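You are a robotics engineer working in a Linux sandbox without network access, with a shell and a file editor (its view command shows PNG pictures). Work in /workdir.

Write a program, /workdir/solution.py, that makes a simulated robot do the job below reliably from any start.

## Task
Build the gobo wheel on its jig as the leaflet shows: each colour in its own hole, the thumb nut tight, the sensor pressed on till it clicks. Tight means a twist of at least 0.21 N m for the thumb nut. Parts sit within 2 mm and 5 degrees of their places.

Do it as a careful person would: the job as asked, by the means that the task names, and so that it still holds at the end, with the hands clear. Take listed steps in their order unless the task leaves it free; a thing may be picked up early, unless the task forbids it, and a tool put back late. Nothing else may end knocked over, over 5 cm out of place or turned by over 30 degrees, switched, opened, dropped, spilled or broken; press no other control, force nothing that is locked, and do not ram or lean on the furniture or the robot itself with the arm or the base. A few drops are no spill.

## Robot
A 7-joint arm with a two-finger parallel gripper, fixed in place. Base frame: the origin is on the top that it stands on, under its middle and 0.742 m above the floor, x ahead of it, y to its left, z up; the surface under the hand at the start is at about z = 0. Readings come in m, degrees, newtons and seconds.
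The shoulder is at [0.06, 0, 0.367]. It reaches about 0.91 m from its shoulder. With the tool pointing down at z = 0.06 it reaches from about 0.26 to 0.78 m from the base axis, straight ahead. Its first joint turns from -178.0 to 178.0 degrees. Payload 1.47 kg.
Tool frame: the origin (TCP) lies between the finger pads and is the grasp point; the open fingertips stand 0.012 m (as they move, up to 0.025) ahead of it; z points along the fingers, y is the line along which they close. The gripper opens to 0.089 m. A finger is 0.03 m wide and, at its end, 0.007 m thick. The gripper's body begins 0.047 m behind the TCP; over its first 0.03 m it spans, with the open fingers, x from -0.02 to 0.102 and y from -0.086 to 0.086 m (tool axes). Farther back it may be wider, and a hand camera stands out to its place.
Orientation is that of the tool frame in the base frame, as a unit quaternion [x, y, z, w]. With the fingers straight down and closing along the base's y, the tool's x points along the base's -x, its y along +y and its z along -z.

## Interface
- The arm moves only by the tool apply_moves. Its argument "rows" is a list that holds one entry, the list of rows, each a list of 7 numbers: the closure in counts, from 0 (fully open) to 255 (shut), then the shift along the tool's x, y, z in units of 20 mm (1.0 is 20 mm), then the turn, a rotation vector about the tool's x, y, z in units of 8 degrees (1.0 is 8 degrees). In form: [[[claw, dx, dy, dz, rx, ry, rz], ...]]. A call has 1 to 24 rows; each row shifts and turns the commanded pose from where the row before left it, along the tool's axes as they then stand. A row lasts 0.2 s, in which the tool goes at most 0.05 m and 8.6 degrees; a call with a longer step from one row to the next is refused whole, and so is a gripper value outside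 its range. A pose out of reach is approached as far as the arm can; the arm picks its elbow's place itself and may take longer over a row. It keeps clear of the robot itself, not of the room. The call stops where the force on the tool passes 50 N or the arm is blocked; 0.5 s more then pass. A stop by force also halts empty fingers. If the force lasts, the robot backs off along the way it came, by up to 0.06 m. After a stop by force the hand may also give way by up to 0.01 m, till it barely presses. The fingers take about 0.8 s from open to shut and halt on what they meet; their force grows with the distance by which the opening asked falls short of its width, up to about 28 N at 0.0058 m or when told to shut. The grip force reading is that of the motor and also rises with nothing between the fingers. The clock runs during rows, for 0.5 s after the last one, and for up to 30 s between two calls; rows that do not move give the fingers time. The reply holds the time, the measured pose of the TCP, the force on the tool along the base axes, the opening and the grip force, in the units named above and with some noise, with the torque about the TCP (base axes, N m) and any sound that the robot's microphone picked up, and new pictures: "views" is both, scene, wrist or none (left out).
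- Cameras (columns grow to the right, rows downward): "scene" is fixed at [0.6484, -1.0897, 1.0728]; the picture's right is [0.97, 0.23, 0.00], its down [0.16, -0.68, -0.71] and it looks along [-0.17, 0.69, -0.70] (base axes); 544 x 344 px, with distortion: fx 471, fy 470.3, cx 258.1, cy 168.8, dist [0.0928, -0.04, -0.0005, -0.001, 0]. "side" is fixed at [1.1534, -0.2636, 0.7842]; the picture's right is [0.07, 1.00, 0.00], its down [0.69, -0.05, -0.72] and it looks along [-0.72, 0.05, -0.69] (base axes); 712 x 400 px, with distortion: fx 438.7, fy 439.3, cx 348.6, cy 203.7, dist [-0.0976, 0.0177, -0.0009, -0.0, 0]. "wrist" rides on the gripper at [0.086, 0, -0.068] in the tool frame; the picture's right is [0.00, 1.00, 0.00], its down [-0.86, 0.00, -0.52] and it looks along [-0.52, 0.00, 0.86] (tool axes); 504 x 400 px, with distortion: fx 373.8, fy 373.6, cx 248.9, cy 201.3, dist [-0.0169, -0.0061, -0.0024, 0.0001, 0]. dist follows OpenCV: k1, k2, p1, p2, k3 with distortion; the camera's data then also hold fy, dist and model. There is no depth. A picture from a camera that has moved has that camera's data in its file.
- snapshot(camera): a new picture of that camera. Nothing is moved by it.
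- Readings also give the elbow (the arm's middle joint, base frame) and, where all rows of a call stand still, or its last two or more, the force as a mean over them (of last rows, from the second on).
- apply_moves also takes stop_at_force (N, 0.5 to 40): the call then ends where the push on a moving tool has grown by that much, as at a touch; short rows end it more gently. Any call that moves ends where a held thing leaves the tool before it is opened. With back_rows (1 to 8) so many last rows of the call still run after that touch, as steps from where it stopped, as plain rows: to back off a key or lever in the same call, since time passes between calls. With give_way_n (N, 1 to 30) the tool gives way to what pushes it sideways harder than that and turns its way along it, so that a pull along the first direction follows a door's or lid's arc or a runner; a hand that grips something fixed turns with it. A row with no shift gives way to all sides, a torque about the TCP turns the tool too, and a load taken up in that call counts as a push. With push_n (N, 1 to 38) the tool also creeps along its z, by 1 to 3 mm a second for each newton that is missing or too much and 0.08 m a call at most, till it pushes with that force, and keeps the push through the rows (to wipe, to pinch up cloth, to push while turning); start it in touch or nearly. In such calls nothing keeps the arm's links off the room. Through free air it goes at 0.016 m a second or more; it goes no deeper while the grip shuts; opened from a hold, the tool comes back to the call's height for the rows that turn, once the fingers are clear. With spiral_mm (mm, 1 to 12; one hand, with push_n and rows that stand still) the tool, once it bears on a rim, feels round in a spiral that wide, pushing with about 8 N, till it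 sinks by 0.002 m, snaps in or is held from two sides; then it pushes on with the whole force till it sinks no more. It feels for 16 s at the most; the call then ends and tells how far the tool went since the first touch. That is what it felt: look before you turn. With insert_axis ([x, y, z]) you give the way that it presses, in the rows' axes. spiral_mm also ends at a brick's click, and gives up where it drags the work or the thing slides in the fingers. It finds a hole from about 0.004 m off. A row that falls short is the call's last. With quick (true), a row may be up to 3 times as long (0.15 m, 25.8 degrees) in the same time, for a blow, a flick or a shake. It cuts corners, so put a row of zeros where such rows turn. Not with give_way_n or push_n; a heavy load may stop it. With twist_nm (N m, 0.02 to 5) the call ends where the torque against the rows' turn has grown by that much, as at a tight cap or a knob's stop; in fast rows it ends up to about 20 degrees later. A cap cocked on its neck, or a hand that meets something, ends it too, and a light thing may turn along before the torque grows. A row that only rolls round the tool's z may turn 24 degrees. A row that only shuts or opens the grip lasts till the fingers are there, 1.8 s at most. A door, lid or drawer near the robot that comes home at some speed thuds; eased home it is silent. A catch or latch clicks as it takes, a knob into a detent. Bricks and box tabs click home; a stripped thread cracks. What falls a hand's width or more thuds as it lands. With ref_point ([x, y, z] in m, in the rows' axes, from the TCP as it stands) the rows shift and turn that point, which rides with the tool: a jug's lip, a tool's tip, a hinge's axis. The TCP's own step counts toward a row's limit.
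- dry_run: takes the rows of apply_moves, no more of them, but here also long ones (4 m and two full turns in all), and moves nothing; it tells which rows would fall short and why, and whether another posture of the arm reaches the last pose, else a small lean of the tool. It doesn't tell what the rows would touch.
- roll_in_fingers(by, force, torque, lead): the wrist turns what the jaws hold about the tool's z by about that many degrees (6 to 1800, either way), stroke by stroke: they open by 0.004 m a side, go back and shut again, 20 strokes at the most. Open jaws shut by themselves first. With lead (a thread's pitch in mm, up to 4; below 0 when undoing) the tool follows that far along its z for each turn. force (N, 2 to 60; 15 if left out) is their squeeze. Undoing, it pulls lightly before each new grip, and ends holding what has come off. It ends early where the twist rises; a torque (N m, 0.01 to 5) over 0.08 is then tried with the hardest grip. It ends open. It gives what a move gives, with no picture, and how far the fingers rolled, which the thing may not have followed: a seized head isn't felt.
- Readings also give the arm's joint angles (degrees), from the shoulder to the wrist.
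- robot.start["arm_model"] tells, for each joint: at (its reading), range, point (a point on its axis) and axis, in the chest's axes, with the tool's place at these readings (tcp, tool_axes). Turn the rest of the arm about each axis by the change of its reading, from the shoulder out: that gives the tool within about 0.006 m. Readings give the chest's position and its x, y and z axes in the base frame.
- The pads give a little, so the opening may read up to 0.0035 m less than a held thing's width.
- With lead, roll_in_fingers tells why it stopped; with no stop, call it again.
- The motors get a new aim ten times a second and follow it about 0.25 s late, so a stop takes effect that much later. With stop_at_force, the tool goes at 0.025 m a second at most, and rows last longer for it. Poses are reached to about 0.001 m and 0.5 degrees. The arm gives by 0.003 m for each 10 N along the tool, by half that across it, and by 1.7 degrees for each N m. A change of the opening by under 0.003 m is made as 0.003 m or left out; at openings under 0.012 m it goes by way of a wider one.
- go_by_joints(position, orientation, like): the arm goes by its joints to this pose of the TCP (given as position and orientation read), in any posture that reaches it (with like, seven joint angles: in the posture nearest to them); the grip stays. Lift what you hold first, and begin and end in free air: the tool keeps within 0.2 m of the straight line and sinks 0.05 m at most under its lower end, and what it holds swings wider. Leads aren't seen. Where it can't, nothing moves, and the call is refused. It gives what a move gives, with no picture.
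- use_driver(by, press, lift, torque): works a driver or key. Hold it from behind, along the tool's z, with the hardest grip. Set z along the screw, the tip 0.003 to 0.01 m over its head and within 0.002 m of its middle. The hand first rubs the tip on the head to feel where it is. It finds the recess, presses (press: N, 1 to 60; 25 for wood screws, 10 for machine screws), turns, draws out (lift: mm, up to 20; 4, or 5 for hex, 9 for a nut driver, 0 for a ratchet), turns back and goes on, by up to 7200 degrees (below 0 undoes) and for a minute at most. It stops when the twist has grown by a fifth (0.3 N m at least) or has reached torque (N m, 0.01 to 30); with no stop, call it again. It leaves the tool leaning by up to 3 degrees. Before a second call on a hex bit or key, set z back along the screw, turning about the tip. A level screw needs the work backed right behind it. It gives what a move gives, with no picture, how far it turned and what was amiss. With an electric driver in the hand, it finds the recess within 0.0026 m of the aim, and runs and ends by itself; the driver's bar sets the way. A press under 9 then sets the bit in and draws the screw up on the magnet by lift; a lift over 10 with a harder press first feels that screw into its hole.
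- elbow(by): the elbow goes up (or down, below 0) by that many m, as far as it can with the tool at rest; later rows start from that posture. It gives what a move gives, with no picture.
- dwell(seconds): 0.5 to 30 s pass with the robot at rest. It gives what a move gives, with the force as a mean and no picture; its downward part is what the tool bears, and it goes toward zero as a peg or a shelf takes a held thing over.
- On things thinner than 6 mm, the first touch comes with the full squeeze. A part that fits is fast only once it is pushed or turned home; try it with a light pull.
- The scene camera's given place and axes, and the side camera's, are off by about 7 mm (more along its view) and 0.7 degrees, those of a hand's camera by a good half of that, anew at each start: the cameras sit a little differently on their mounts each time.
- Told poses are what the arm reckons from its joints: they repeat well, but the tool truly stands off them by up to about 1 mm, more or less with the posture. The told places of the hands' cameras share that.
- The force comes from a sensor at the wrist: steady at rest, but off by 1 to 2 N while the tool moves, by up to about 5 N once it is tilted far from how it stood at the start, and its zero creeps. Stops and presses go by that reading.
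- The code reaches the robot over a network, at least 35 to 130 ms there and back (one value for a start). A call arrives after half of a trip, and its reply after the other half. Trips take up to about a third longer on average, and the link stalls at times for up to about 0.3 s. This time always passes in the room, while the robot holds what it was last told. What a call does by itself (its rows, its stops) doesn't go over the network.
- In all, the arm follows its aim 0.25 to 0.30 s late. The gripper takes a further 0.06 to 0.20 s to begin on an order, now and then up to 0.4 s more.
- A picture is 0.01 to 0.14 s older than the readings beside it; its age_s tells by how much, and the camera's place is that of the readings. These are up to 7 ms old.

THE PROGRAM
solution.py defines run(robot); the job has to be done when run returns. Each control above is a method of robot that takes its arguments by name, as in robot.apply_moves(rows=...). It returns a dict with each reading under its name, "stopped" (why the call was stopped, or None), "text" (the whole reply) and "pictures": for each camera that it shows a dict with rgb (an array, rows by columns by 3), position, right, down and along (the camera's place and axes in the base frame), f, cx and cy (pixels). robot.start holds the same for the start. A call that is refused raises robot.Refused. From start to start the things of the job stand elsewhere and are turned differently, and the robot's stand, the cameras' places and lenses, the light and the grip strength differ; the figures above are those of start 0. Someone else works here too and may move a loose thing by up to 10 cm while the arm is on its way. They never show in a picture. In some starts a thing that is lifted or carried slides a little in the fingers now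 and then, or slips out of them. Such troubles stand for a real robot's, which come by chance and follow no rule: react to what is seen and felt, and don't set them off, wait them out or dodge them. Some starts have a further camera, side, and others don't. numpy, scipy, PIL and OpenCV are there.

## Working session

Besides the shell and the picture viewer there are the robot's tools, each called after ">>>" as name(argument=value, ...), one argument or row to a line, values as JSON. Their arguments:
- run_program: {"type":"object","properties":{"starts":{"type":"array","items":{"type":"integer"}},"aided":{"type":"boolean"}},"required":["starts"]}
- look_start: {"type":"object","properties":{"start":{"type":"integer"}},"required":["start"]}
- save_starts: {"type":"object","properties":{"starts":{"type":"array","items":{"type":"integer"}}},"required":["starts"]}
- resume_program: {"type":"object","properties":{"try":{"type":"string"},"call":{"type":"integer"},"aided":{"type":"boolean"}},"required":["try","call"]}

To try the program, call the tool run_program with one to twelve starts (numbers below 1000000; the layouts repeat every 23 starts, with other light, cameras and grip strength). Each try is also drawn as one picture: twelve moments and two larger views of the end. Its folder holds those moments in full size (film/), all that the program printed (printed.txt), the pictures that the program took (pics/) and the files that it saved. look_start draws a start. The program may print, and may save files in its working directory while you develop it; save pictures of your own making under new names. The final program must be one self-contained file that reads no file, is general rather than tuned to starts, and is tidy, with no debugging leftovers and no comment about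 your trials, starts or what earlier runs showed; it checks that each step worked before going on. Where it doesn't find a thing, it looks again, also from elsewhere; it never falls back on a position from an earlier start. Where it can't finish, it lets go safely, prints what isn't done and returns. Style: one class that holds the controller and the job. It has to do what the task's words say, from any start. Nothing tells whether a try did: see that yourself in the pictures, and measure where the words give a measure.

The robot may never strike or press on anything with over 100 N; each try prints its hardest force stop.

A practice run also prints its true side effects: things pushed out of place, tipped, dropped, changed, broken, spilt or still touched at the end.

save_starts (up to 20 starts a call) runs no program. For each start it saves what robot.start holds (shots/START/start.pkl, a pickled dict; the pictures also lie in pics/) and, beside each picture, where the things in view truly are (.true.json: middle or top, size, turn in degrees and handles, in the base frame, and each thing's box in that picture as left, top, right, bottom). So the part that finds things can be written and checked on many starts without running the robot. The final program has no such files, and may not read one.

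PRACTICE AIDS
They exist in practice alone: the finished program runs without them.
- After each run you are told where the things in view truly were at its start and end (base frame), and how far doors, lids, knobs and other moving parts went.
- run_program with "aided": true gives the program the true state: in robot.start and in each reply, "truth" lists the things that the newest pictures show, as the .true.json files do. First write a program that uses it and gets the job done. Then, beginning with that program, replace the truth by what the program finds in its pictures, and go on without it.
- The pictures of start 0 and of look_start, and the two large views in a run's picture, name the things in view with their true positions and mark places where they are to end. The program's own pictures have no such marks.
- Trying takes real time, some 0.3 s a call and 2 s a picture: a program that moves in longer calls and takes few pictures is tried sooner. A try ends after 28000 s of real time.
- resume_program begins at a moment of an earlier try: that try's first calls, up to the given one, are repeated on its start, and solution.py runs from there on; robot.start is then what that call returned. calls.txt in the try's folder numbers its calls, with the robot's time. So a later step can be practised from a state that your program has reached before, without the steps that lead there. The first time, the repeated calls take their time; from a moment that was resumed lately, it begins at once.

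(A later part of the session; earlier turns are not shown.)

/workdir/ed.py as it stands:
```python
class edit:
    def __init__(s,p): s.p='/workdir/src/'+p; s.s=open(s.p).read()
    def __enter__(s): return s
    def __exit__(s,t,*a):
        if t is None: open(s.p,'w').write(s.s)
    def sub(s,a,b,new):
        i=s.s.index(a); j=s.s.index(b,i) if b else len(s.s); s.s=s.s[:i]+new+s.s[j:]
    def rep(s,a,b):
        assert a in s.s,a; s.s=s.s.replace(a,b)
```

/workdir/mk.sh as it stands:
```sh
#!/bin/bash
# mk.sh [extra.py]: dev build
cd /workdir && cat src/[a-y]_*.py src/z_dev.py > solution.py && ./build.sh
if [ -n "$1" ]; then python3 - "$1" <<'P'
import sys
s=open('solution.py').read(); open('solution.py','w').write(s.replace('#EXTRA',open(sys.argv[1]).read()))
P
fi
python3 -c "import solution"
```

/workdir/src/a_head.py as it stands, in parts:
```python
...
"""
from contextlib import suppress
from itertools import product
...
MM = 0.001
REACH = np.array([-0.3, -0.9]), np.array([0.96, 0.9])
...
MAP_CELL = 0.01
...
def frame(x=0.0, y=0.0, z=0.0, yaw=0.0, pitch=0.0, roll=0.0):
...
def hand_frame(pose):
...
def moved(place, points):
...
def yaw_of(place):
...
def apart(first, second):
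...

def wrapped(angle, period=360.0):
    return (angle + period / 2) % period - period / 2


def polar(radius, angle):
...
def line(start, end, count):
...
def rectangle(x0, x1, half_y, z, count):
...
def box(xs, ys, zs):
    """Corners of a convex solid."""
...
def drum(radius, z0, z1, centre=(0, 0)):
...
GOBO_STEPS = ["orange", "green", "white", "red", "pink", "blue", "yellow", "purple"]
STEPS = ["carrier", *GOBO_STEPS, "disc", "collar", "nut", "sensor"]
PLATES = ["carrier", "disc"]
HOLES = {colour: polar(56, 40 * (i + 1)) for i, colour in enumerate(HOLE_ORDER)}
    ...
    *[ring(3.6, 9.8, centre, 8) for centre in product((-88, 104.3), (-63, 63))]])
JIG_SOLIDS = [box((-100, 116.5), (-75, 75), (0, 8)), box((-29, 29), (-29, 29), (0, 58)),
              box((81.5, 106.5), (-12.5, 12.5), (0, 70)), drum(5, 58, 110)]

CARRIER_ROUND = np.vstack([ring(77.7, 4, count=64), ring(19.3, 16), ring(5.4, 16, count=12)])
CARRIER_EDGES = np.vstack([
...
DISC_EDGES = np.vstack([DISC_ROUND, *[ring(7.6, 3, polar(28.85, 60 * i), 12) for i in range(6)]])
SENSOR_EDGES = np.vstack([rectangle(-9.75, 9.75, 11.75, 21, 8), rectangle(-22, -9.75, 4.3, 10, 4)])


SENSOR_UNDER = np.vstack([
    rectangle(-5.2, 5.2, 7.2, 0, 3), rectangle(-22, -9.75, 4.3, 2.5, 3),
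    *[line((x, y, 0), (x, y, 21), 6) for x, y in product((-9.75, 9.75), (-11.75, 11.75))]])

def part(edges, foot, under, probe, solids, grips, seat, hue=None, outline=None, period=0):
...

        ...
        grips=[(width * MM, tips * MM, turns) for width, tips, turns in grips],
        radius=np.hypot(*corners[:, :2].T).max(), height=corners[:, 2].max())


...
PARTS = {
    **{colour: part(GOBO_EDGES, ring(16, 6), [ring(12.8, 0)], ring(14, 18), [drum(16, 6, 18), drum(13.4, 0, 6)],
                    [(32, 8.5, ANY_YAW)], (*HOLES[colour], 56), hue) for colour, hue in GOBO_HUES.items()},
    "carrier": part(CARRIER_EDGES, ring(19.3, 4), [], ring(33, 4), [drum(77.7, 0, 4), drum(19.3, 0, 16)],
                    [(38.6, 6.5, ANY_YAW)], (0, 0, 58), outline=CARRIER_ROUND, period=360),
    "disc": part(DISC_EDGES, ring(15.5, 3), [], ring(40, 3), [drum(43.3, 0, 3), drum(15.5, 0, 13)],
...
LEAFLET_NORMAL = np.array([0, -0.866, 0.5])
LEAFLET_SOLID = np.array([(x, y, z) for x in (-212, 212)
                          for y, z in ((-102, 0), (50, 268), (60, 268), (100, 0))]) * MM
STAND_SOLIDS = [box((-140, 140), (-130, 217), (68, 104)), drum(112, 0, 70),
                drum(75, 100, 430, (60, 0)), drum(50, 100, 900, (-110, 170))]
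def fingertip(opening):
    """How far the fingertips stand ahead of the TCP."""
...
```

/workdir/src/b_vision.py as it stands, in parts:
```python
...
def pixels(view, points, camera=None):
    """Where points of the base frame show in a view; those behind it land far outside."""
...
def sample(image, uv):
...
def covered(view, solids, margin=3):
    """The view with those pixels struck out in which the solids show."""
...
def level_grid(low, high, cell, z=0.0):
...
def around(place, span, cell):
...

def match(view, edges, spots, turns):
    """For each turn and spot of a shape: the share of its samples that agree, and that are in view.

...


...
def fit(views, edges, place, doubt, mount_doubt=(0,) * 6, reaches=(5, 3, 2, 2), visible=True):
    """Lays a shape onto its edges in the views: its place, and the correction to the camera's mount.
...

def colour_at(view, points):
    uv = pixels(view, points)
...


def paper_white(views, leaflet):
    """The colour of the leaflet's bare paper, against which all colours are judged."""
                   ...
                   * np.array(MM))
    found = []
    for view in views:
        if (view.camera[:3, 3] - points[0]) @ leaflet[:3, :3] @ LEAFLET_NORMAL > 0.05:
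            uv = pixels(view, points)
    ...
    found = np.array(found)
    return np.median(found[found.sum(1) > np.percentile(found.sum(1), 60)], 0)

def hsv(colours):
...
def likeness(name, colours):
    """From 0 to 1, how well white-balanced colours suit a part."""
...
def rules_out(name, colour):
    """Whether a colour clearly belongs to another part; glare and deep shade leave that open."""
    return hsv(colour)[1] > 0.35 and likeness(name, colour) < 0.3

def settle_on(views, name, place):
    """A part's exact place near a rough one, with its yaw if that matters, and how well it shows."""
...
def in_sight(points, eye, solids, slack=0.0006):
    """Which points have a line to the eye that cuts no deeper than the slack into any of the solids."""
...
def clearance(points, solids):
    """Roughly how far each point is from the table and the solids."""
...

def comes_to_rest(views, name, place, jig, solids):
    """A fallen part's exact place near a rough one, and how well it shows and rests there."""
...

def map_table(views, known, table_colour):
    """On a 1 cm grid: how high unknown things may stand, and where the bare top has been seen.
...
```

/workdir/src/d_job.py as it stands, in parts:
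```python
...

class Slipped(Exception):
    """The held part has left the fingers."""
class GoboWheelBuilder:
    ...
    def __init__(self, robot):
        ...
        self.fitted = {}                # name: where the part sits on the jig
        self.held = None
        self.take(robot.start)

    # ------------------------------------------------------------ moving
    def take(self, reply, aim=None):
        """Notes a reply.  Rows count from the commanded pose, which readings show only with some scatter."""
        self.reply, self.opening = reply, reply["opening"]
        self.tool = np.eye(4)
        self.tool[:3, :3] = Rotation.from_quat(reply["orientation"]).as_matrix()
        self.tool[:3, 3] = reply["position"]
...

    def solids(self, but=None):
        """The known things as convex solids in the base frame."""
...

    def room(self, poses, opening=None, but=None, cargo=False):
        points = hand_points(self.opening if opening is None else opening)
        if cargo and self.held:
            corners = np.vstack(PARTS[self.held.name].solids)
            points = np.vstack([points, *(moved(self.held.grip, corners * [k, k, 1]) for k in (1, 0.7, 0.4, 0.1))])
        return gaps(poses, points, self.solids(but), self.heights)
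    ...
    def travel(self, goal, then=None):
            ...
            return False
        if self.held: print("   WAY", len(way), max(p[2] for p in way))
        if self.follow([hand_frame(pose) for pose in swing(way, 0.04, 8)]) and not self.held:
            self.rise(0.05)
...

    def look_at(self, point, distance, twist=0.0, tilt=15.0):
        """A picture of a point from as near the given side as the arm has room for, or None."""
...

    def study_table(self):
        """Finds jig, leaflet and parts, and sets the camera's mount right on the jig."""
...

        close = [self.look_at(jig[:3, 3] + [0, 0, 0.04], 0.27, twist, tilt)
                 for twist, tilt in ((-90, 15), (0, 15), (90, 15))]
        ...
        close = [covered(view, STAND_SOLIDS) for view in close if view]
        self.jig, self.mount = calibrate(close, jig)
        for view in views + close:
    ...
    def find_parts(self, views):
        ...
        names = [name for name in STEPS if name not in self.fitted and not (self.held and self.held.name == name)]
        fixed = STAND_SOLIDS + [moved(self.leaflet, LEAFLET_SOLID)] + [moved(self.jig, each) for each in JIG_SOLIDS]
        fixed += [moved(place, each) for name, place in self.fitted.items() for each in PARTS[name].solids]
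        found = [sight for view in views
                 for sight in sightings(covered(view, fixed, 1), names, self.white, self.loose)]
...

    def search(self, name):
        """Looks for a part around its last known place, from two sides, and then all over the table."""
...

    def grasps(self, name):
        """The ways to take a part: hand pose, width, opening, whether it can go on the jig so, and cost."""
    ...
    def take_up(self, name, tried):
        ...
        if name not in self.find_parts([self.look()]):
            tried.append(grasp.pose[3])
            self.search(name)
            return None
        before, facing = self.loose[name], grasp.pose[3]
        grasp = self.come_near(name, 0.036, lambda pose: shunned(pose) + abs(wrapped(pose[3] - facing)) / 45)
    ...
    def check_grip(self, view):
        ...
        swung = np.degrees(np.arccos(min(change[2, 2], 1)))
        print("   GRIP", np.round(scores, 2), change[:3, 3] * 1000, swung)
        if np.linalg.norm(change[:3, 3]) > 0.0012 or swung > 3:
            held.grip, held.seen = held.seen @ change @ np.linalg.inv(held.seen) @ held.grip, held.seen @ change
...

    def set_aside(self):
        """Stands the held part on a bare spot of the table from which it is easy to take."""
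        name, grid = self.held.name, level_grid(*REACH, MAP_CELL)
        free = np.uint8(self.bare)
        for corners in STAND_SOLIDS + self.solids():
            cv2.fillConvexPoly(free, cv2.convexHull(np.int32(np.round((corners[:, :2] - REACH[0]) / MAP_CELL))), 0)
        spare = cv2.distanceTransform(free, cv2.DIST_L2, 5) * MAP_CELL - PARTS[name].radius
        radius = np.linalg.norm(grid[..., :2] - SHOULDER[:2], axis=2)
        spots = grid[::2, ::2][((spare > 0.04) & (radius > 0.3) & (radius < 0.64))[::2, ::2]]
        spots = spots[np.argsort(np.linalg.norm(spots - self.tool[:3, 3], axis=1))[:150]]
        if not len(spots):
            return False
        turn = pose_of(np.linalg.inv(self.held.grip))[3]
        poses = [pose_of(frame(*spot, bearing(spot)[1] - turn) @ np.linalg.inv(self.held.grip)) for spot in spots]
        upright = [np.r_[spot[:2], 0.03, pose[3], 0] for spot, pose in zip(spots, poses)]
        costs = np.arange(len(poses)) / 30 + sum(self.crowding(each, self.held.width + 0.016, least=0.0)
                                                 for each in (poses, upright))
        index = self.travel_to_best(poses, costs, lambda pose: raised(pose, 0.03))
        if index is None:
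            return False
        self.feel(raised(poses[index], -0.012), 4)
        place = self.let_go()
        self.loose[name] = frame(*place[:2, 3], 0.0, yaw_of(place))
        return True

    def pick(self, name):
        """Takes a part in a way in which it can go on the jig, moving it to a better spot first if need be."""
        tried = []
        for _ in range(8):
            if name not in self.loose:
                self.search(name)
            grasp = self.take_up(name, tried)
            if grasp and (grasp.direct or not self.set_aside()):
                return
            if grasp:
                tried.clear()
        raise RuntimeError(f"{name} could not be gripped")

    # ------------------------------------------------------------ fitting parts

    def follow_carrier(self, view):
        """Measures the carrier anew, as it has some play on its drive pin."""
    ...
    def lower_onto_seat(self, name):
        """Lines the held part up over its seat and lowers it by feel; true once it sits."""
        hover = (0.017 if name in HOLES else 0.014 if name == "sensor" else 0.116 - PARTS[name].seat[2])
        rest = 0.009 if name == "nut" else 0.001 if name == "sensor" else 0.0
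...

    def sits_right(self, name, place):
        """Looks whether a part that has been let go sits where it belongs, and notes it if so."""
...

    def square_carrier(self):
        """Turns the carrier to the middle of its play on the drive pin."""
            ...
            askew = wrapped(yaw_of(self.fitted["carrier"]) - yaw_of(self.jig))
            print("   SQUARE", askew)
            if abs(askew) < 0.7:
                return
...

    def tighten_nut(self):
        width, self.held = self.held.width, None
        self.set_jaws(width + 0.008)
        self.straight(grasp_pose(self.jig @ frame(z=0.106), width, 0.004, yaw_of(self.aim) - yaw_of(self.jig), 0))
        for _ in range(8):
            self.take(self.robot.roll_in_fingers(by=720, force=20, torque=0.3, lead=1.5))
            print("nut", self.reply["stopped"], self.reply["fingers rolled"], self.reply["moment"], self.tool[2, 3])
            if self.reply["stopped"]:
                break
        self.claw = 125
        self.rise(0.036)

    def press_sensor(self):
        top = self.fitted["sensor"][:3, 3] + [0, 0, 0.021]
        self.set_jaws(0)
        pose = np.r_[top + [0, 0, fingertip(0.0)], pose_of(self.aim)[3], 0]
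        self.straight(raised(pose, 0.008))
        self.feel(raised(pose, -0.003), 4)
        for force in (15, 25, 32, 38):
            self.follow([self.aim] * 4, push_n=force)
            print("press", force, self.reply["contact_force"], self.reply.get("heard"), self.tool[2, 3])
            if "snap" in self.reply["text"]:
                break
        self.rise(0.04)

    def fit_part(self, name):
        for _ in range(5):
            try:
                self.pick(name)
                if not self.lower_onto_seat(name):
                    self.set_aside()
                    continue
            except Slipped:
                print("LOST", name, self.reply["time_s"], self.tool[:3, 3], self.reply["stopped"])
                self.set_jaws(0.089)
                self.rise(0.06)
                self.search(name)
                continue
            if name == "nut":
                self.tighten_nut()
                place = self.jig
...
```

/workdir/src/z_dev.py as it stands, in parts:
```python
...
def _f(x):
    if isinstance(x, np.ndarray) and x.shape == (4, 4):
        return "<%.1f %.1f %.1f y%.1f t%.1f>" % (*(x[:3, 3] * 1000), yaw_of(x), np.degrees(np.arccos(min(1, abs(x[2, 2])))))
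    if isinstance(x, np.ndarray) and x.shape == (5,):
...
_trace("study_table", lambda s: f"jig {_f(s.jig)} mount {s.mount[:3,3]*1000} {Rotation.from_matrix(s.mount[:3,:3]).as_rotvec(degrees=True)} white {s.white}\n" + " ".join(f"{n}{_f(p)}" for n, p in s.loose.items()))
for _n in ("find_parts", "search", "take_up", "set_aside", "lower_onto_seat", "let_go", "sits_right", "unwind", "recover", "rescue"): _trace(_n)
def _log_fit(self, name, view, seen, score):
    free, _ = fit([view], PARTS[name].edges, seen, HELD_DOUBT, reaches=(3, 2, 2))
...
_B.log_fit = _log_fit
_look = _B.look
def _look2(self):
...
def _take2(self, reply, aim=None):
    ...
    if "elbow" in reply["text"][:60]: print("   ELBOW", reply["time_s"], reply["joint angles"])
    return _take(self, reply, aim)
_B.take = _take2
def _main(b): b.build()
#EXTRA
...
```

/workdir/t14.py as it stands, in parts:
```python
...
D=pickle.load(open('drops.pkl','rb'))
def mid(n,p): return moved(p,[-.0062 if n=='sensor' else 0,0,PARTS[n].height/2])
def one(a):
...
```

```bash
cd /workdir && python3 - <<'P'
from ed import *
with edit('a_head.py') as e:
    e.sub('JIG_SOLIDS = ','CARRIER_ROUND','''JIG_BODY = [box((-100, 116.5), (-75, 75), (0, 8)), box((-29, 29), (-29, 29), (0, 58)),
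            box((81.5, 106.5), (-12.5, 12.5), (0, 61.6))]
JIG_PEGS = [box((89, 99), (-7, 7), (60, 70)), drum(5, 58, 110)]
ABOVE_SPINDLE = 0.116

''')
    e.rep('rectangle(-9.75, 9.75, 11.75, 21, 8), rectangle(-22, -9.75, 4.3, 10, 4)])\n\n\n','rectangle(-9.75, 9.75, 11.75, 21, 8), rectangle(-22, -9.75, 4.3, 10, 4)])\n')
    e.rep('''rectangle(-5.2, 5.2, 7.2, 0, 3), rectangle(-22, -9.75, 4.3, 2.5, 3),
''','''rectangle(-5.2, 5.2, 7.2, 0, 5), rectangle(-22, -9.75, 4.3, 2.5, 4),
    *[line((-22, y, 2.5), (-22, y, 10), 4) for y in (-4.3, 4.3)],
''')
    e.rep("radius=np.hypot(*corners[:, :2].T).max(), height=corners[:, 2].max())","corners=corners, radius=np.hypot(*corners[:, :2].T).max(), middle=np.array([0, 0, corners[:, 2].max() / 2]))")
    e.rep('''def wrapped(''','''def standing(place):
    """Whether a part stands upright on the table itself."""
    return place[2, 2] > np.cos(np.radians(8)) and place[2, 3] < 0.0035


def wrapped(''')
with edit('b_vision.py') as e:
    e.rep('''    return hsv(colour)[1] > 0.35 and likeness(name, colour) < 0.3''','''    _, saturation, value = hsv(colour)
    return (saturation > 0.35) & (value > 0.15) & (likeness(name, colour) < 0.3)''')
    e.rep('''def match(view''','''def layers(spots, heights):
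    return np.vstack([spots * [1, 1, 0] + [0, 0, z] for z in heights])


def match(view''')
    e.sub('def comes_to_rest','def map_table','''def comes_to_rest(views, name, place, white, jig, solids):
    """A fallen part's exact place near a rough one, and how well outline, colour and support bear it out."""
    shape = PARTS[name]
    edges = shape.outline if name in PLATES else shape.rims
    for reaches in ((6, 4), (3, 2)):
        hiding = solids + [moved(place, each) for each in shape.solids]
        visible = np.array([in_sight(moved(place, edges[:, :3]), view.camera[:3, 3], hiding) for view in views])
        place, _ = fit(views, edges, place, (3, 3, 3, 10, 10, 10 * (name == "sensor")),
                       reaches=reaches, visible=visible)
    turn = frame(*-place[:3, 3]) @ place
    agree, seen = sum((np.ravel(match(view, edges[shown], place[None, :3, 3], [turn])) * shown.sum()
                       for view, shown in zip(views, visible) if shown.any()), np.zeros(2))

    body = moved(place, 0.86 * shape.solids[0] + 0.14 * shape.solids[0].mean(0))
    colours = np.vstack([colours_at(view, body[in_sight(body, view.camera[:3, 3], solids)]) for view in views]) / white
    if not len(colours):
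        return place, 0.0
    off_colour = rules_out(name, colours).mean() + max(0.25 - likeness(name, colours).mean(), 0)

    corners = moved(place, shape.corners)
    sunk = -clearance(corners, [moved(jig, each) for each in JIG_BODY]).min()
    adrift = np.clip((max(sunk, clearance(corners, solids).min()) - 0.001) / 0.015, 0, 0.25)
    return place, agree / max(seen, len(edges)) - off_colour - adrift


def find_fallen(views, name, spots, step, white, jig, solids):
    """Places and scores, the best first, of a part that lies in any attitude with its middle near a spot."""
    shape = PARTS[name]
    room = clearance(spots, solids)
    spots = spots[(room > 0.002) & (room < min(shape.radius, 0.03) + 0.004)]
    clear, tint = [], np.zeros(len(spots))
    for view in views:
        uv = pixels(view, spots)
        clear.append(sample(view.usable, uv) > 0.99)
        clear[-1][clear[-1]] = in_sight(spots[clear[-1]], view.camera[:3, 3], solids)
        suited = cv2.GaussianBlur(likeness(name, view.rgb / white), (0, 0), 10) * (view.field[..., 2] > 0.15)
        tint += clear[-1] * sample(suited, uv)
    likely = tint > 0.1 * np.maximum(np.sum(clear, 0), 2)
    if not likely.any():
        return []

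    spots, turns = spots[likely], attitudes(name, step)
    edges = (shape.outline if name in PLATES else shape.rims)[::3]
    totals = np.zeros((2, len(turns), len(spots)))
    for view, shown in zip(views, np.array(clear)[:, likely]):
        soft = SimpleNamespace(**{**vars(view), "field": cv2.GaussianBlur(view.field, (0, 0), 2)})
        for k, turn in enumerate(turns if shown.any() else []):
            eye = (view.camera[:3, 3] - spots[shown].mean(0)) @ turn[:3, :3]
            facing = edges[in_sight(edges[:, :3], eye, shape.solids)] - np.r_[shape.middle, 0, 0, 0]
            totals[:, k, shown] += np.vstack(match(soft, facing, spots[shown], [turn]))

    scores, options = totals[0] / np.maximum(totals[1], 1.5), []
    axes = np.array([turn[:3, :3] if name == "sensor" else turn[:3, 2:3] for turn in turns])
    for _ in range(30):
        k, spot = np.unravel_index(scores.argmax(), scores.shape)
        rough = frame(*spots[spot]) @ turns[k] @ frame(*-shape.middle)
        options.append(comes_to_rest(views, name, rough, white, jig, solids))
        alike = (axes * axes[k]).sum(1).min(1) > np.cos(np.radians(1.5 * step))
        scores[np.ix_(alike, np.linalg.norm(spots - spots[spot], axis=1) < 0.012)] = -1
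    return sorted(options, key=lambda option: -option[1])


''')
    e.sub('def colour_at','def paper_white','''def colours_at(view, points):
    uv = pixels(view, points)
    return sample(view.rgb, uv)[sample(view.usable, uv) > 0.99]


def colour_at(view, points):
    colours = colours_at(view, points)
    return np.median(colours, 0) if len(colours) else np.zeros(3)


''')
    e.sub("    found = []\n    for view in views:\n        if (view.camera","    return np.median(found[","""    found = np.vstack([colours_at(view, points) for view in views
                       if (view.camera[:3, 3] - points[0]) @ leaflet[:3, :3] @ LEAFLET_NORMAL > 0.05])
""")
with edit('c_plan.py') as e:
    e.s=e.s.rstrip('\n')+'''


TILTS = np.arange(-32, 56)
DOWNWARD = -np.array([hand_frame((0, 0, 0, 0, tilt))[2, :3] for tilt in TILTS]).T


def best_rest(name, grip, hand):
    """How a part, held in that way, is put down so that it stays as near upright as the hand's tilt allows.

    It is put on its foot, or else on its side, from where a second turn can bring it onto its foot.
    """
    depth = (moved(grip, PARTS[name].corners) @ DOWNWARD).max(0)
    height = np.maximum(depth, (hand @ DOWNWARD).max(0) + 0.001)
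    lean = np.degrees(np.arccos(np.clip(-grip[:3, 2] @ DOWNWARD, -1, 1)))
    if name == "collar":
        lean = np.minimum(lean, 180 - lean)
    stage, off = np.divmod(lean + 45, 90)
    perched = np.maximum(depth - moved(grip, PARTS[name].middle) @ DOWNWARD - 0.018, 0) * (name == "sensor")
    costs = 20 * stage + np.abs(off - 45) / 6 + np.maximum(np.abs(off - 45) - 14, 0) + (height - depth + 3 * perched) / MM
    best = costs.argmin()
    return SimpleNamespace(tilt=TILTS[best], height=height[best], upright=stage[best] == 0, cost=costs[best])


def pinch(name, closing):
    """For a closing line in a part's axes: how far askew it lies, the width, and the middle of the hold."""
    shape = PARTS[name]
    if name != "sensor":
        middle = (shape.foot[0, 2] + 2 * shape.middle[2]) / 2
        return np.degrees(np.arcsin(abs(closing[2]))), shape.grips[0][0], [0, 0, middle]
    askew = np.degrees(np.arccos(min(np.abs(closing[:2]).max(), 1)))
    if abs(closing[0]) > abs(closing[1]):
        return askew, 0.0318, [-0.0061, 0, 0.007]
    return askew, shape.grips[0][0], shape.middle


def fallen_grasps(name, place):
    """The ways, the best first, to take a part in any attitude so that it can be put down more upright."""
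    found = []
    for yaw in range(0, 360, 10 if abs(place[2, 2]) > 0.98 and name != "sensor" else 3):
        askew, width, middle = pinch(name, np.r_[polar(1.0, yaw + 90), 0] @ place[:3, :3])
        if askew > (3 if name in PLATES else 6):
            continue
        hand = hand_points(width)
        for tilt, aside, deep in product(TILTS[::7 if name not in PLATES else 3], (-9, -4.5, 0, 4.5, 9), (1.5, 4, 7)):
            pose = np.array([0.0, 0, 0, yaw, tilt])
            pose[:3] = moved(place, middle) - moved(hand_frame(pose), [aside * MM, 0, fingertip(width) - deep * MM])
            tool = hand_frame(pose)
            if moved(tool, hand)[:, 2].min() > 0.0015:
                rest = best_rest(name, np.linalg.inv(tool) @ place, hand)
                cost = rest.cost + askew / 3 + abs(aside) / 6 + (7 - deep) / 3 + (tilt / 40) ** 2 + (rest.tilt / 40) ** 2
                found.append(SimpleNamespace(pose=pose, width=width, cost=cost))
    return sorted(found, key=lambda each: each.cost)
'''
with edit('d_job.py') as e:
    e.sub('    def solids(','    def room(','''    def solids(self, but=None, jig=(*JIG_BODY, *JIG_PEGS)):
        """The known things as convex solids in the base frame."""
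        things = [(self.jig, jig), (self.leaflet, [LEAFLET_SOLID])]
        things += [(place, PARTS[name].solids) for name, place in {**self.loose, **self.fitted}.items()
                   if name != but]
        return [moved(place, solid) for place, solids in things if place is not None for solid in solids]

''')
    e.rep('''            corners = np.vstack(PARTS[self.held.name].solids)
''','''            corners = PARTS[self.held.name].corners
''')
    e.rep('''        if self.held: print("   WAY", len(way), max(p[2] for p in way))
''','')
    e.rep('''        print("   GRIP", np.round(scores, 2), change[:3, 3] * 1000, swung)
''','')
    e.rep('''            print("   SQUARE", askew)
''','')
    e.sub('    def look_at(','    def study_table','''    def look_wide(self):
        if self.claw:
            self.set_jaws(WIDE_OPEN)
        return self.look()

    def look_at(self, point, distance, sides):
        """Pictures of a point from as near each side (twist and tilt) as the arm has room for."""
        choices = np.array(list(product((1, 1.25, 1.6), range(-120, 121, 30), (-15, 0, 15, 31, 45))))
        poses = [looking_at(point, distance * further, twist, tilt) for further, twist, tilt in choices]
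        costs, views = self.crowding(poses, WIDE_OPEN, least=0.015) * 0.1, []
        for side in sides:
            index = self.travel_to_best(poses, costs + np.abs(choices - [1, *side]) @ [4, 1 / 30, 1 / 20])
            if index is not None:
                views.append(self.look_wide())
                costs[(choices[:, 1:] == choices[index, 1:]).all(1)] = np.inf
        return views

    def survey(self, offset=0.0):
        """Pictures of the whole table in reach, from well above everything on it."""
        inner = [pose_at(0.45, direction + offset, 0.42, tilt=10) for direction in range(-90, 91, 45)]
        outer = [pose_at(0.62, direction - offset, 0.42, tilt=31) for direction in range(85, -86, -34)]
        return [self.look_wide() for pose in inner + outer if self.travel(pose)]

''')
    e.sub('        close = [self.look_at(jig','        self.jig, self.mount = calibrate','''        close = self.look_at(jig[:3, 3] + [0, 0, 0.04], 0.27, [(-90, 15), (0, 15), (90, 15)])
        close += self.look_at(jig[:3, 3] + [0, 0, 0.05], 0.19, [(0, 0)])
        close = [covered(view, STAND_SOLIDS) for view in close]
''')
    e.rep('''        fixed = STAND_SOLIDS + [moved(self.leaflet, LEAFLET_SOLID)] + [moved(self.jig, each) for each in JIG_SOLIDS]
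''','''        fixed = STAND_SOLIDS + [moved(self.leaflet, LEAFLET_SOLID)]
        fixed += [moved(self.jig, each) for each in JIG_BODY + JIG_PEGS]
''')
    e.sub('    def search(','    def grasps(','''    def fallen_in(self, views, name, spots, step):
        solids = STAND_SOLIDS + self.solids(name, JIG_BODY)
        return find_fallen(views, name, spots, step, self.white, self.jig, solids) if views else []

    def examine(self, name, middle):
        """Looks closely from three sides at how a part lies, and notes that; false if it isn't there."""
        views = self.look_at(middle, 0.16 + PARTS[name].radius, [(-120, 0), (0, 0), (120, 0)])
        spots = layers(around(frame(*middle), 0.01, 0.002), middle[2] + np.arange(-0.01, 0.011, 0.002))
        options = self.fallen_in(views, name, spots, 15)
        if not options or options[0][1] < 0.45:
            return False
        place = options[0][0]
        if name == "collar" and place[2, 2] < 0:
            place = place @ frame(*2 * PARTS[name].middle, roll=180)
        if standing(place):
            place = frame(*place[:2, 3], 0.0, yaw_of(place))
            place = settle_on(views, name, place)[0] if name in PLATES else place
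        self.loose[name] = place
        return True

    def search(self, name):
        """Looks for a part, in any attitude, around its last known place and then all over the table."""
        last = self.loose.pop(name, None)
        for offset in (None, 17, 0, -17)[last is None:]:
            if offset is None:
                views = self.look_at(last[:3, 3], 0.36, [(-90, 0), (0, 15), (90, 0)])
                spots = layers(around(last, 0.17, 0.004), np.arange(0.005, 0.125, 0.004))
            else:
                views = self.survey(offset)
                spots = layers(level_grid(*REACH, 0.004).reshape(-1, 3), (0.007, 0.011, 0.016))
            places = [self.loose.pop(name)] if name in self.find_parts(views) else []
            places = [place for place, score in self.fallen_in(views, name, spots, 30) if score > 0.15] + places
            for _ in range(4):
                if places and self.examine(name, moved(places[0], PARTS[name].middle)):
                    return
                places = [place for place in places if apart(place, places[0]) > 0.025]
        raise RuntimeError(f"{name} was not found")

    # ------------------------------------------------------------ taking parts

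    def seat(self, name):
        """Where a part belongs; a gobo's hole goes with the carrier."""
        base = self.fitted["carrier"] if name in HOLES else self.jig
        return frame(*moved(base, PARTS[name].seat * [1, 1, 0])[:2], PARTS[name].seat[2], yaw_of(self.jig))

    def seat_poses(self, name, grip):
        """The hand poses that bring a part, held in that way, to its seat, and their costs."""
        poses = [pose_of(self.seat(name) @ frame(yaw=turn) @ np.linalg.inv(grip))
                 for turn in range(0, 360, PARTS[name].period or 10)]
        return poses, self.crowding(poses, self.held.width + 0.007 if self.held else 0.046, least=0.0)

''')
    e.rep('''            tried.append(grasp.pose[3])
            self.search(name)
            return None
''','''            self.recover(name)
''')
    e.sub('    def set_aside(','    def follow_carrier','''    def set_aside(self):
        """Puts the held part down, as near upright as may be, on a bare spot from which it is easy to take."""
        name, grip, grid = self.held.name, self.held.grip, level_grid(*REACH, MAP_CELL)
        rest = best_rest(name, grip, hand_points(self.held.width))
        radius = np.linalg.norm(grid[..., :2] - SHOULDER[:2], axis=2)
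        for _ in range(3):
            free = np.uint8(self.bare)
            for corners in STAND_SOLIDS + self.solids():
                cv2.fillConvexPoly(free, cv2.convexHull(np.int32(np.round((corners[:, :2] - REACH[0]) / MAP_CELL))), 0)
            spare = cv2.distanceTransform(free, cv2.DIST_L2, 5) * MAP_CELL - PARTS[name].radius
            spots = grid[::2, ::2][((spare > 0.03) & (radius > 0.3) & (radius < 0.64))[::2, ::2]]
            if not len(spots):
                break
            poses = np.array([(*spot[:2], rest.height, bearing(spot)[1], rest.tilt) for spot in spots])
            poses[:, :2] = [2 * pose[:2] - moved(hand_frame(pose) @ grip, PARTS[name].middle)[:2] for pose in poses]
            costs = np.linalg.norm(spots - self.tool[:3, 3], axis=1) / 0.05
            costs += np.maximum(0.06 - sample(np.float32(spare), (spots[:, :2] - REACH[0]) / MAP_CELL), 0) / 0.006
            costs += self.crowding(poses, self.held.width + 0.016, least=-0.001)
            for tilt in (0,) if rest.upright else (-30, 50):
                onward = [grasp_pose(frame(*spot), 0.032, 0.006, bearing(spot)[1], tilt) for spot in spots]
                costs += np.minimum(self.crowding(onward, 0.048), 50)
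            index = self.travel_to_best(poses, costs, lambda pose: raised(pose, 0.03))
            if index is None:
                break
            self.feel(raised(poses[index], -0.012), 4)
            if self.tool[2, 3] < rest.height + 0.007:
                place = self.let_go()
                self.loose[name] = frame(*place[:2, 3], 0.0, yaw_of(place)) if rest.upright else place
                return
            self.bare &= np.linalg.norm(grid - spots[index], axis=2) > PARTS[name].radius
            self.rise(0.03)
        raise RuntimeError(f"there is no free spot to put {name} down")

    def take_fallen(self, name, tried):
        """One attempt to grip a part that lies in any attitude and to draw it clear; true if it is held."""
        place, best = self.loose[name], {}
        grasps = fallen_grasps(name, place)
        for first in range(0, len(grasps), 300):
            batch = grasps[first:first + 300]
            if len(best) >= 12 and batch[0].cost > min(each.cost for each in best.values()):
                break
            for width in {each.width for each in batch}:
                alike = [each for each in batch if each.width == width]
                costs = np.maximum(*(self.crowding([drawn_back(each.pose, back) for each in alike], width + 0.011,
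                                                   least=0.001) for back in (0, 0.035)))
                for each, cost in zip(alike, costs):
                    each.cost += cost / 2 + sum(3 * (np.abs(wrapped(each.pose - pose))[3:] < 20).all() for pose in tried)
                    side = tuple(each.pose[3:] // (10, 1))
                    if each.cost < (best[side].cost if side in best else np.inf):
                        best[side] = each
        grasps = sorted(best.values(), key=lambda each: each.cost)
        if not grasps:
            raise RuntimeError(f"there is no room to take {name} where it has fallen")
        self.set_jaws(grasps[0].width + 0.011)
        index = self.travel_to_best([each.pose for each in grasps], [each.cost for each in grasps],
                                    lambda pose: drawn_back(pose, 0.036))
        if index is None:
            raise RuntimeError(f"{name} has fallen out of reach")
        pose, width = grasps[index].pose, grasps[index].width
        tried.append(pose)
        self.set_jaws(width + 0.011)
        if not self.feel(pose) or np.linalg.norm(self.tool[:3, 3] - pose[:3]) < 0.003:
            self.set_jaws(0)
            if abs(self.opening - width) < 0.003:
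                grip = np.linalg.inv(self.tool) @ self.loose.pop(name)
                self.held = SimpleNamespace(name=name, width=width, grip=grip)
            else:
                self.set_jaws(width + 0.011)
        if self.held and apart(place, self.jig) < 0.012:
            self.feel(raised(pose, max(ABOVE_SPINDLE + 0.005 - place[2, 3], 0.01)), 15)
        else:
            self.feel(drawn_back(pose, 0.036), 15)
        return bool(self.held)

    def recover(self, name):
        """Finds a part that is not where it was thought to be, and stands it on the table if it has fallen."""
        tried = []
        for _ in range(8):
            self.search(name)
            if standing(self.loose[name]):
                return
            with suppress(Slipped):
                if self.take_fallen(name, tried):
                    self.set_aside()
                    tried.clear()
        raise RuntimeError(f"{name} could not be stood up")

    def pick(self, name):
        """Takes a part in a way in which it can go on the jig, moving it to a better spot first if need be."""
        tried = []
        for _ in range(8):
            if name not in self.loose or not standing(self.loose[name]) or len(tried) in (2, 5):
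                self.recover(name)
            grasp = self.take_up(name, tried)
            if grasp and grasp.direct:
                return
            if grasp:
                self.set_aside()
                tried.clear()
        raise RuntimeError(f"{name} could not be gripped")

    # ------------------------------------------------------------ fitting parts

''')
    e.rep("0.116 - PARTS[name].seat[2])","ABOVE_SPINDLE - PARTS[name].seat[2])")
    e.sub('    def sits_right(','    def square_carrier','''    def sits_right(self, name, view, yaw):
        """Looks, from further sides if need be, whether a part sits where it belongs, and notes the answer."""
        views, sides = [view], [(60, 25), (-60, 25)]
        while views:
            if name in HOLES:
                self.fitted[name] = self.seat(name)
                self.follow_carrier(views[0])
            seat = frame(*self.seat(name)[:3, 3], yaw)
            seen, score = locate(views[0], name, seat, 0.005)
            colour = colour_at(views[0], moved(seen, PARTS[name].probe)) / self.white
            if score > 0.4 and apart(seen, seat) < 0.0028 and not (name in HOLES and rules_out(name, colour)):
                self.fitted[name] = seen
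                return True
            self.fitted[name] = seat
            views = self.look_at(seat[:3, 3], 0.2, [sides.pop()]) if sides else []
        self.loose[name] = self.fitted.pop(name)
        return False

    def all_sit_right(self, names):
        view = (self.look_at(self.jig[:3, 3] + [0, 0, 0.07], 0.24, [(0, 25)]) or [self.look()])[0]
        return all([self.sits_right(name, view, yaw_of(self.fitted[name])) for name in names])

''')
    e.sub('    def tighten_nut(',None,'''    def tighten_nut(self):
        """Runs the nut down the spindle; true if the twist rose past what is asked only at the thread's end."""
        width, self.held, rolled = self.held.width, None, 0.0
        self.set_jaws(width + 0.008)
        self.straight(grasp_pose(self.jig @ frame(z=0.106), width, 0.004, yaw_of(self.aim) - yaw_of(self.jig), 0))
        for _ in range(8):
            self.take(self.robot.roll_in_fingers(by=720, force=20, torque=NUT_TORQUE, lead=NUT_PITCH))
            rolled += abs(self.reply["fingers rolled"])
            if self.reply["stopped"]:
                break
        tight = "rose to the torque" in str(self.reply["stopped"])
        if tight and rolled < 0.75 * NUT_TRAVEL:
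            self.take(self.robot.roll_in_fingers(by=-min(rolled + 180, 1800), force=20, torque=2 * NUT_TORQUE,
                                                 lead=-NUT_PITCH))
            tight = False
        self.set_jaws(width + 0.012)
        self.rise(0.036)
        return tight

    def press_sensor(self):
        """Presses on the sensor with the shut fingertips, harder and harder; true once it has clicked."""
        top = moved(self.fitted["sensor"], 2 * PARTS["sensor"].middle)
        pose = np.r_[top + [0, 0, fingertip(0.0)], pose_of(self.aim)[3], 0]
        if not self.travel(raised(pose, 0.03)):
            return False
        self.set_jaws(0)
        self.straight(raised(pose, 0.008))
        self.heard.clear()
        self.feel(raised(pose, -0.003), 4)
        for force in (15, 25, 32, 38):
            if not self.clicked():
                self.follow([self.aim] * 4, push_n=force)
        self.straight(raised(pose, 0.036), step=0.012)
        return self.clicked()

    def clicked(self):
        return any(word in sound for sound in self.heard for word in ("snap", "click"))

    def fit_part(self, name):
        """One attempt to bring a part from the table to its seat; one that goes astray is stood on the table again."""
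        try:
            self.pick(name)
            if not self.lower_onto_seat(name):
                self.set_aside()
                return
        except Slipped:
            self.recover(name)
            return
        if name == "nut":
            if self.tighten_nut():
                self.fitted[name] = self.seat(name)
                return
            self.loose[name] = self.seat(name)
        else:
            yaw = yaw_of(self.let_go())
            if self.sits_right(name, self.look(), yaw):
                if name == "sensor" and not any(self.press_sensor() for _ in range(3)):
                    self.loose[name] = self.fitted.pop(name)
                    raise RuntimeError("the sensor did not click")
                return
        self.recover(name)

    def to_do(self):
        return [name for name in STEPS if name not in self.fitted]

    def build(self):
        self.unwind()
        self.study_table()
        attempts = Counter()
        while self.to_do():
            name = self.to_do()[0]
            attempts[name] += 1
            if attempts[name] > 6:
                raise RuntimeError(f"{name} could not be fitted")
            if name == "disc":
                if not self.all_sit_right(GOBO_STEPS):
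                    continue
                self.square_carrier()
            self.fit_part(name)
        if not self.all_sit_right([*GOBO_STEPS, "nut", "sensor"]):
            raise RuntimeError("the finished wheel does not look right")

    def stand_down(self):
        """Puts down what the hand still holds, and takes the hand clear."""
        with suppress(RuntimeError, Slipped, self.robot.Refused):
            if self.held:
                self.set_aside()
        with suppress(Slipped, self.robot.Refused):
            if self.held:
                self.feel(raised(pose_of(self.aim), -self.tool[2, 3]), 4)
                self.let_go()
        with suppress(self.robot.Refused):
            self.rise(max(0.25 - self.tool[2, 3], 0))

    def run(self):
        try:
            self.build()
            print("The gobo wheel is built.")
        except (RuntimeError, self.robot.Refused) as trouble:
            print(f"Stopped: {trouble}. Not done: {', '.join(self.to_do())}.")
        finally:
            self.stand_down()


def run(robot):
    GoboWheelBuilder(robot).run()
''')
    e.rep('''        self.held = None
        self.take(robot.start)''','''        self.held = None
        self.heard = []
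        self.take(robot.start)''')
    e.rep('''        self.reply, self.opening = reply, reply["opening"]
''','''        self.reply, self.opening = reply, reply["opening"]
        self.heard.append(str(reply.get("heard")))
''')
    e.rep('''class Slipped(Exception):''','''WIDE_OPEN = 0.089
NUT_PITCH, NUT_TRAVEL, NUT_TORQUE = 1.5, 2160, 0.3      # mm, degrees, N m


class Slipped(Exception):''')
with edit('a_head.py') as e:
    e.rep("from contextlib","from collections import Counter\nfrom contextlib")
with edit('z_dev.py') as e:
    e.sub('def _log_fit','_look = _B.look','''_locate = locate
def locate(view, name, place, span):
    r = _locate(view, name, place, span); print("   locate", name, (r[0][:2, 3] - place[:2, 3]) * 1000, "%.1f %.2f" % (wrapped(yaw_of(r[0]) - yaw_of(place)), r[1])); return r
_ff = find_fallen
def find_fallen(views, name, spots, step, *a):
    t0 = _time.process_time(); r = _ff(views, name, spots, step, *a); top = []
    for p, s in r:
        if len(top) < 3 and all(apart(p, q) > .008 or p[:3, 2] @ q[:3, 2] < .8 for q, _ in top): top.append((p, s))
    print("   fallen", name, len(views), step, *["%s %.2f" % (_f(p), s) for p, s in top], "cpu%.0f" % (_time.process_time() - t0)); return r
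_route = _B.route
def _route2(self, goal):
    w = _route(self, goal)
    if w is not None and self.held: print("   WAY", len(w), "%.3f" % max(p[2] for p in w))
    return w
_B.route = _route2
''')
    e.rep('np.degrees(np.arccos(min(1, abs(x[2, 2])))))','np.degrees(np.arccos(np.clip(x[2, 2], -1, 1))))')
    e.rep('"recover", "rescue")','"recover", "examine", "take_fallen", "tighten_nut", "press_sensor", "all_sit_right", "square_carrier", "fit_part")')
    e.rep('''    return _take(self, reply, aim)''','''    if "fingers rolled" in reply: print("   ROLLED", reply["fingers rolled"], reply["position"])
    name = self.held and self.held.name
    try: return _take(self, reply, aim)
    except Slipped:
        print("LOST", name, reply["time_s"], reply["position"]); raise''')
    e.rep("def _main(b): b.build()","def _main(b): b.run()")
P
cat > x_drop.py <<'P'
_rng = None
_done = set()
_lower = _B.lower_onto_seat
def _lower2(b, name):
    global _rng
    if _rng is None: _rng = np.random.default_rng(int(b.jig[0, 3] * 1e6))
    if name in _done or (name in HOLES and _rng.random() > 0.5): return _lower(b, name)
    _done.add(name)
    poses, costs = b.seat_poses(name, b.held.grip)
    hover = (0.017 if name in HOLES else 0.014 if name == "sensor" else 0.116 - PARTS[name].seat[2])
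    way = b.route(raised(poses[np.argmin(costs)], hover))
    if way is None: return _lower(b, name)
    steps = list(swing(way, 0.04, 8))
    i = _rng.integers(len(steps) // 3, len(steps))
    steps += [steps[-1]] * 3
    tools = [hand_frame(p) for p in steps[:i + 3]]
    if len(tools) > 20: b.follow(tools[:-20]); tools = tools[-20:]
    rows = b.rows_through(tools)
    for r in rows[-3:]: r[0] = 80
    b.held = None; b.claw = 80
    b.take(b.robot.apply_moves(rows=[rows]), tools[-1])
    b.loose[name] = frame(*b.tool[:2, 3])
    print("   DROPPED", name, b.reply["time_s"], b.tool[:3, 3])
    raise Slipped
_B.lower_onto_seat = _lower2
P
./mk.sh x_drop.py && sed -i 's/JIG_SOLIDS/JIG_BODY/; s/PARTS\[n\].height\/2/PARTS[n].middle[2]/' t14.py && cat > t15.py <<'P'
from state import *
b,d=state('014_start3',664)
print({n:f(p) for n,p in b.loose.items()}, f(b.leaflet))
b.loose['collar']=frame(.76,.06,0)
poses=[grasp_pose(b.loose['collar'],.0214,.0025,t,tl) for t in range(0,360,30) for tl in (0,22,42)]
g,u,r=b.room(poses,.03,'collar')
for p,gg,rr in zip(poses,g,r): print(p[3:],gg[:-1].argmin(),(gg[:-1].min()*1000).round(1),(gg[-1]*1000).round(1),rr,end=' | ')
print()
for n,pl in (('red',frame(.55,.3,.018,0,180)),('red',frame(.55,.3,.016,30,90)),('nut',frame(.55,.3,.013,0,180)),('collar',frame(.55,.3,.0107,0,90)),('sensor',frame(.55,.3,.01175,0,0,90)),('sensor',frame(.55,.3,.021,0,180,0)),('carrier',frame(.55,.3,.012,0,9))):
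    t0=time.time(); G=fallen_grasps(n,pl); g=G[0]; print(n,len(G),g.pose,round(g.cost,1),best_rest(n,np.linalg.inv(hand_frame(g.pose))@pl,hand_points(g.width)),'%.1fs'%(time.time()-t0))
P
python3 t15.py; grep -B30 "LOST real white" runs/014_start3/trace.txt | grep -v travel | cut -c1-170 | head -12
```

```text
{'nut': '<270.8 -125.8 0.0 y0.0>', 'sensor': '<149.6 -348.4 0.0 y-120.3>', 'red': '<406.6 -126.0 0.0 y0.0>', 'blue': '<339.6 -131.6 0.0 y0.0>', 'white': '<344.3 143.7 0.0 y0.0>'} <636.0 -267.0 0.0 y-131.0>
[0. 0.] 0 50.0 2.7 True | [ 0. 22.] 9 46.4 2.7 True | [ 0. 42.] 22 25.6 2.7 True | [30.  0.] 0 50.0 2.7 True | [30. 22.] 9 42.4 2.7 True | [30. 42.] 9 27.7 2.7 True | [60.  0.] 0 50.0 2.7 True | [60. 22.] 9 22.2 2.7 True | [60. 42.] 9 4.9 2.7 True | [90.  0.] 0 50.0 2.7 True | [90. 22.] 9 17.2 2.7 True | [90. 42.] 9 -32.2 2.7 False | [120.   0.] 0 50.0 2.7 True | [120.  22.] 9 27.6 2.7 False | [120.  42.] 9 -45.5 2.7 False | [150.   0.] 0 50.0 2.7 True | [150.  22.] 9 38.7 2.7 False | [150.  42.] 9 9.9 2.7 False | [180.   0.] 0 50.0 2.7 False | [180.  22.] 0 50.0 2.7 False | [180.  42.] 9 46.6 2.7 False | [210.   0.] 0 50.0 2.7 True | [210.  22.] 0 50.0 2.7 False | [210.  42.] 0 50.0 2.7 False | [240.   0.] 9 20.4 2.7 True | [240.  22.] 9 45.7 2.7 False | [240.  42.] 0 50.0 2.7 False | [270.   0.] 9 18.9 2.7 True | [270.  22.] 9 49.0 2.7 False | [270.  42.] 0 50.0 2.7 False | [300.   0.] 0 50.0 2.7 True | [300.  22.] 0 50.0 2.7 True | [300.  42.] 0 50.0 2.7 True | [330.   0.] 0 50.0 2.7 True | [330.  22.] 0 50.0 2.7 True | [330.  42.] 22 45.5 2.7 True | 
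red 864 [  0.555   0.3     0.031   0.    -32.   ] 29.3 namespace(tilt=np.int64(44), height=np.float64(0.029321160302455396), upright=np.False_, cost=np.float64(24.107880930843265)) 0.7s
red 1494 [  0.575   0.314   0.029 210.     52.   ] 4.3 namespace(tilt=np.int64(-32), height=np.float64(0.031047034389073), upright=np.True_, cost=np.float64(1.0000000000000142)) 0.3s
nut 576 [  0.549   0.3     0.03    0.    -18.   ] 37.4 namespace(tilt=np.int64(55), height=np.float64(0.027639801891656195), upright=np.False_, cost=np.float64(31.92943909012168)) 0.4s
collar 848 [  0.571   0.3     0.029 180.     52.   ] 9.8 namespace(tilt=np.int64(-24), height=np.float64(0.030164157256794215), upright=np.True_, cost=np.float64(5.194973145478938)) 0.2s
sensor 833 [  0.544   0.279   0.031 270.    -25.   ] 7.4 namespace(tilt=np.int64(51), height=np.float64(0.028325469100735377), upright=np.True_, cost=np.float64(2.8026941579782205)) 0.1s
sensor 1836 [  0.556   0.289   0.032 270.    -32.   ] 25.1 namespace(tilt=np.int64(46), height=np.float64(0.029085105691307494), upright=np.False_, cost=np.float64(22.164732506844906)) 0.3s
carrier 2640 [  0.553   0.3     0.039 180.      4.   ] 0.0 namespace(tilt=np.int64(-5), height=np.float64(0.027341757304381133), upright=np.True_, cost=np.float64(0.0)) 0.4s
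 219.2 find_parts [view] -> {'white', 'purple'}  cpu2.1
 228.4 feel (343.6 144.4 33.4 y350.0 t0.0 tw-37) -> True (342.6 145.4 38.5 y-9.8 t-0.1 tw-37) F[-2.8, 2.5, 1.1] o48.0 cpu0.0
 229.5 take_up white [50.0000 50.0000 350.0000] -> None  cpu3.4
 234.4 find_parts [view] -> {'white'}  cpu1.3
 242.6 feel (345.0 144.5 33.4 y230.0 t0.0 tw-157) -> True (345.9 145.4 39.8 y-129.8 t-0.1 tw-157) F[-0.7, 0.9, 0.7] o40.5 cpu0.0
 243.8 take_up white [50.0000 50.0000 350.0000 230.0000] -> None  cpu2.2
 250.4 find_parts [view] -> {'white', 'purple', 'blue'}  cpu1.5
 258.4 feel (343.5 143.7 33.4 y50.0 t0.0 tw23) -> True (344.8 143.9 41.4 y49.7 t0.2 tw23) F[-0.3, -0.3, 0.9] o40.5 cpu0.0
 259.5 take_up white [5] -> None  cpu2.5
 266.3 find_parts [view] -> {'white'}  cpu1.2
 273.9 feel (345.2 144.6 33.4 y230.0 t0.0 tw-157) -> True (345.7 145.5 40.6 y-130.1 t-0.0 tw-157) F[-0.6, 2.1, 0.7] o40.0 cpu0.0
 275.1 take_up white [6] -> None  cpu2.1
```

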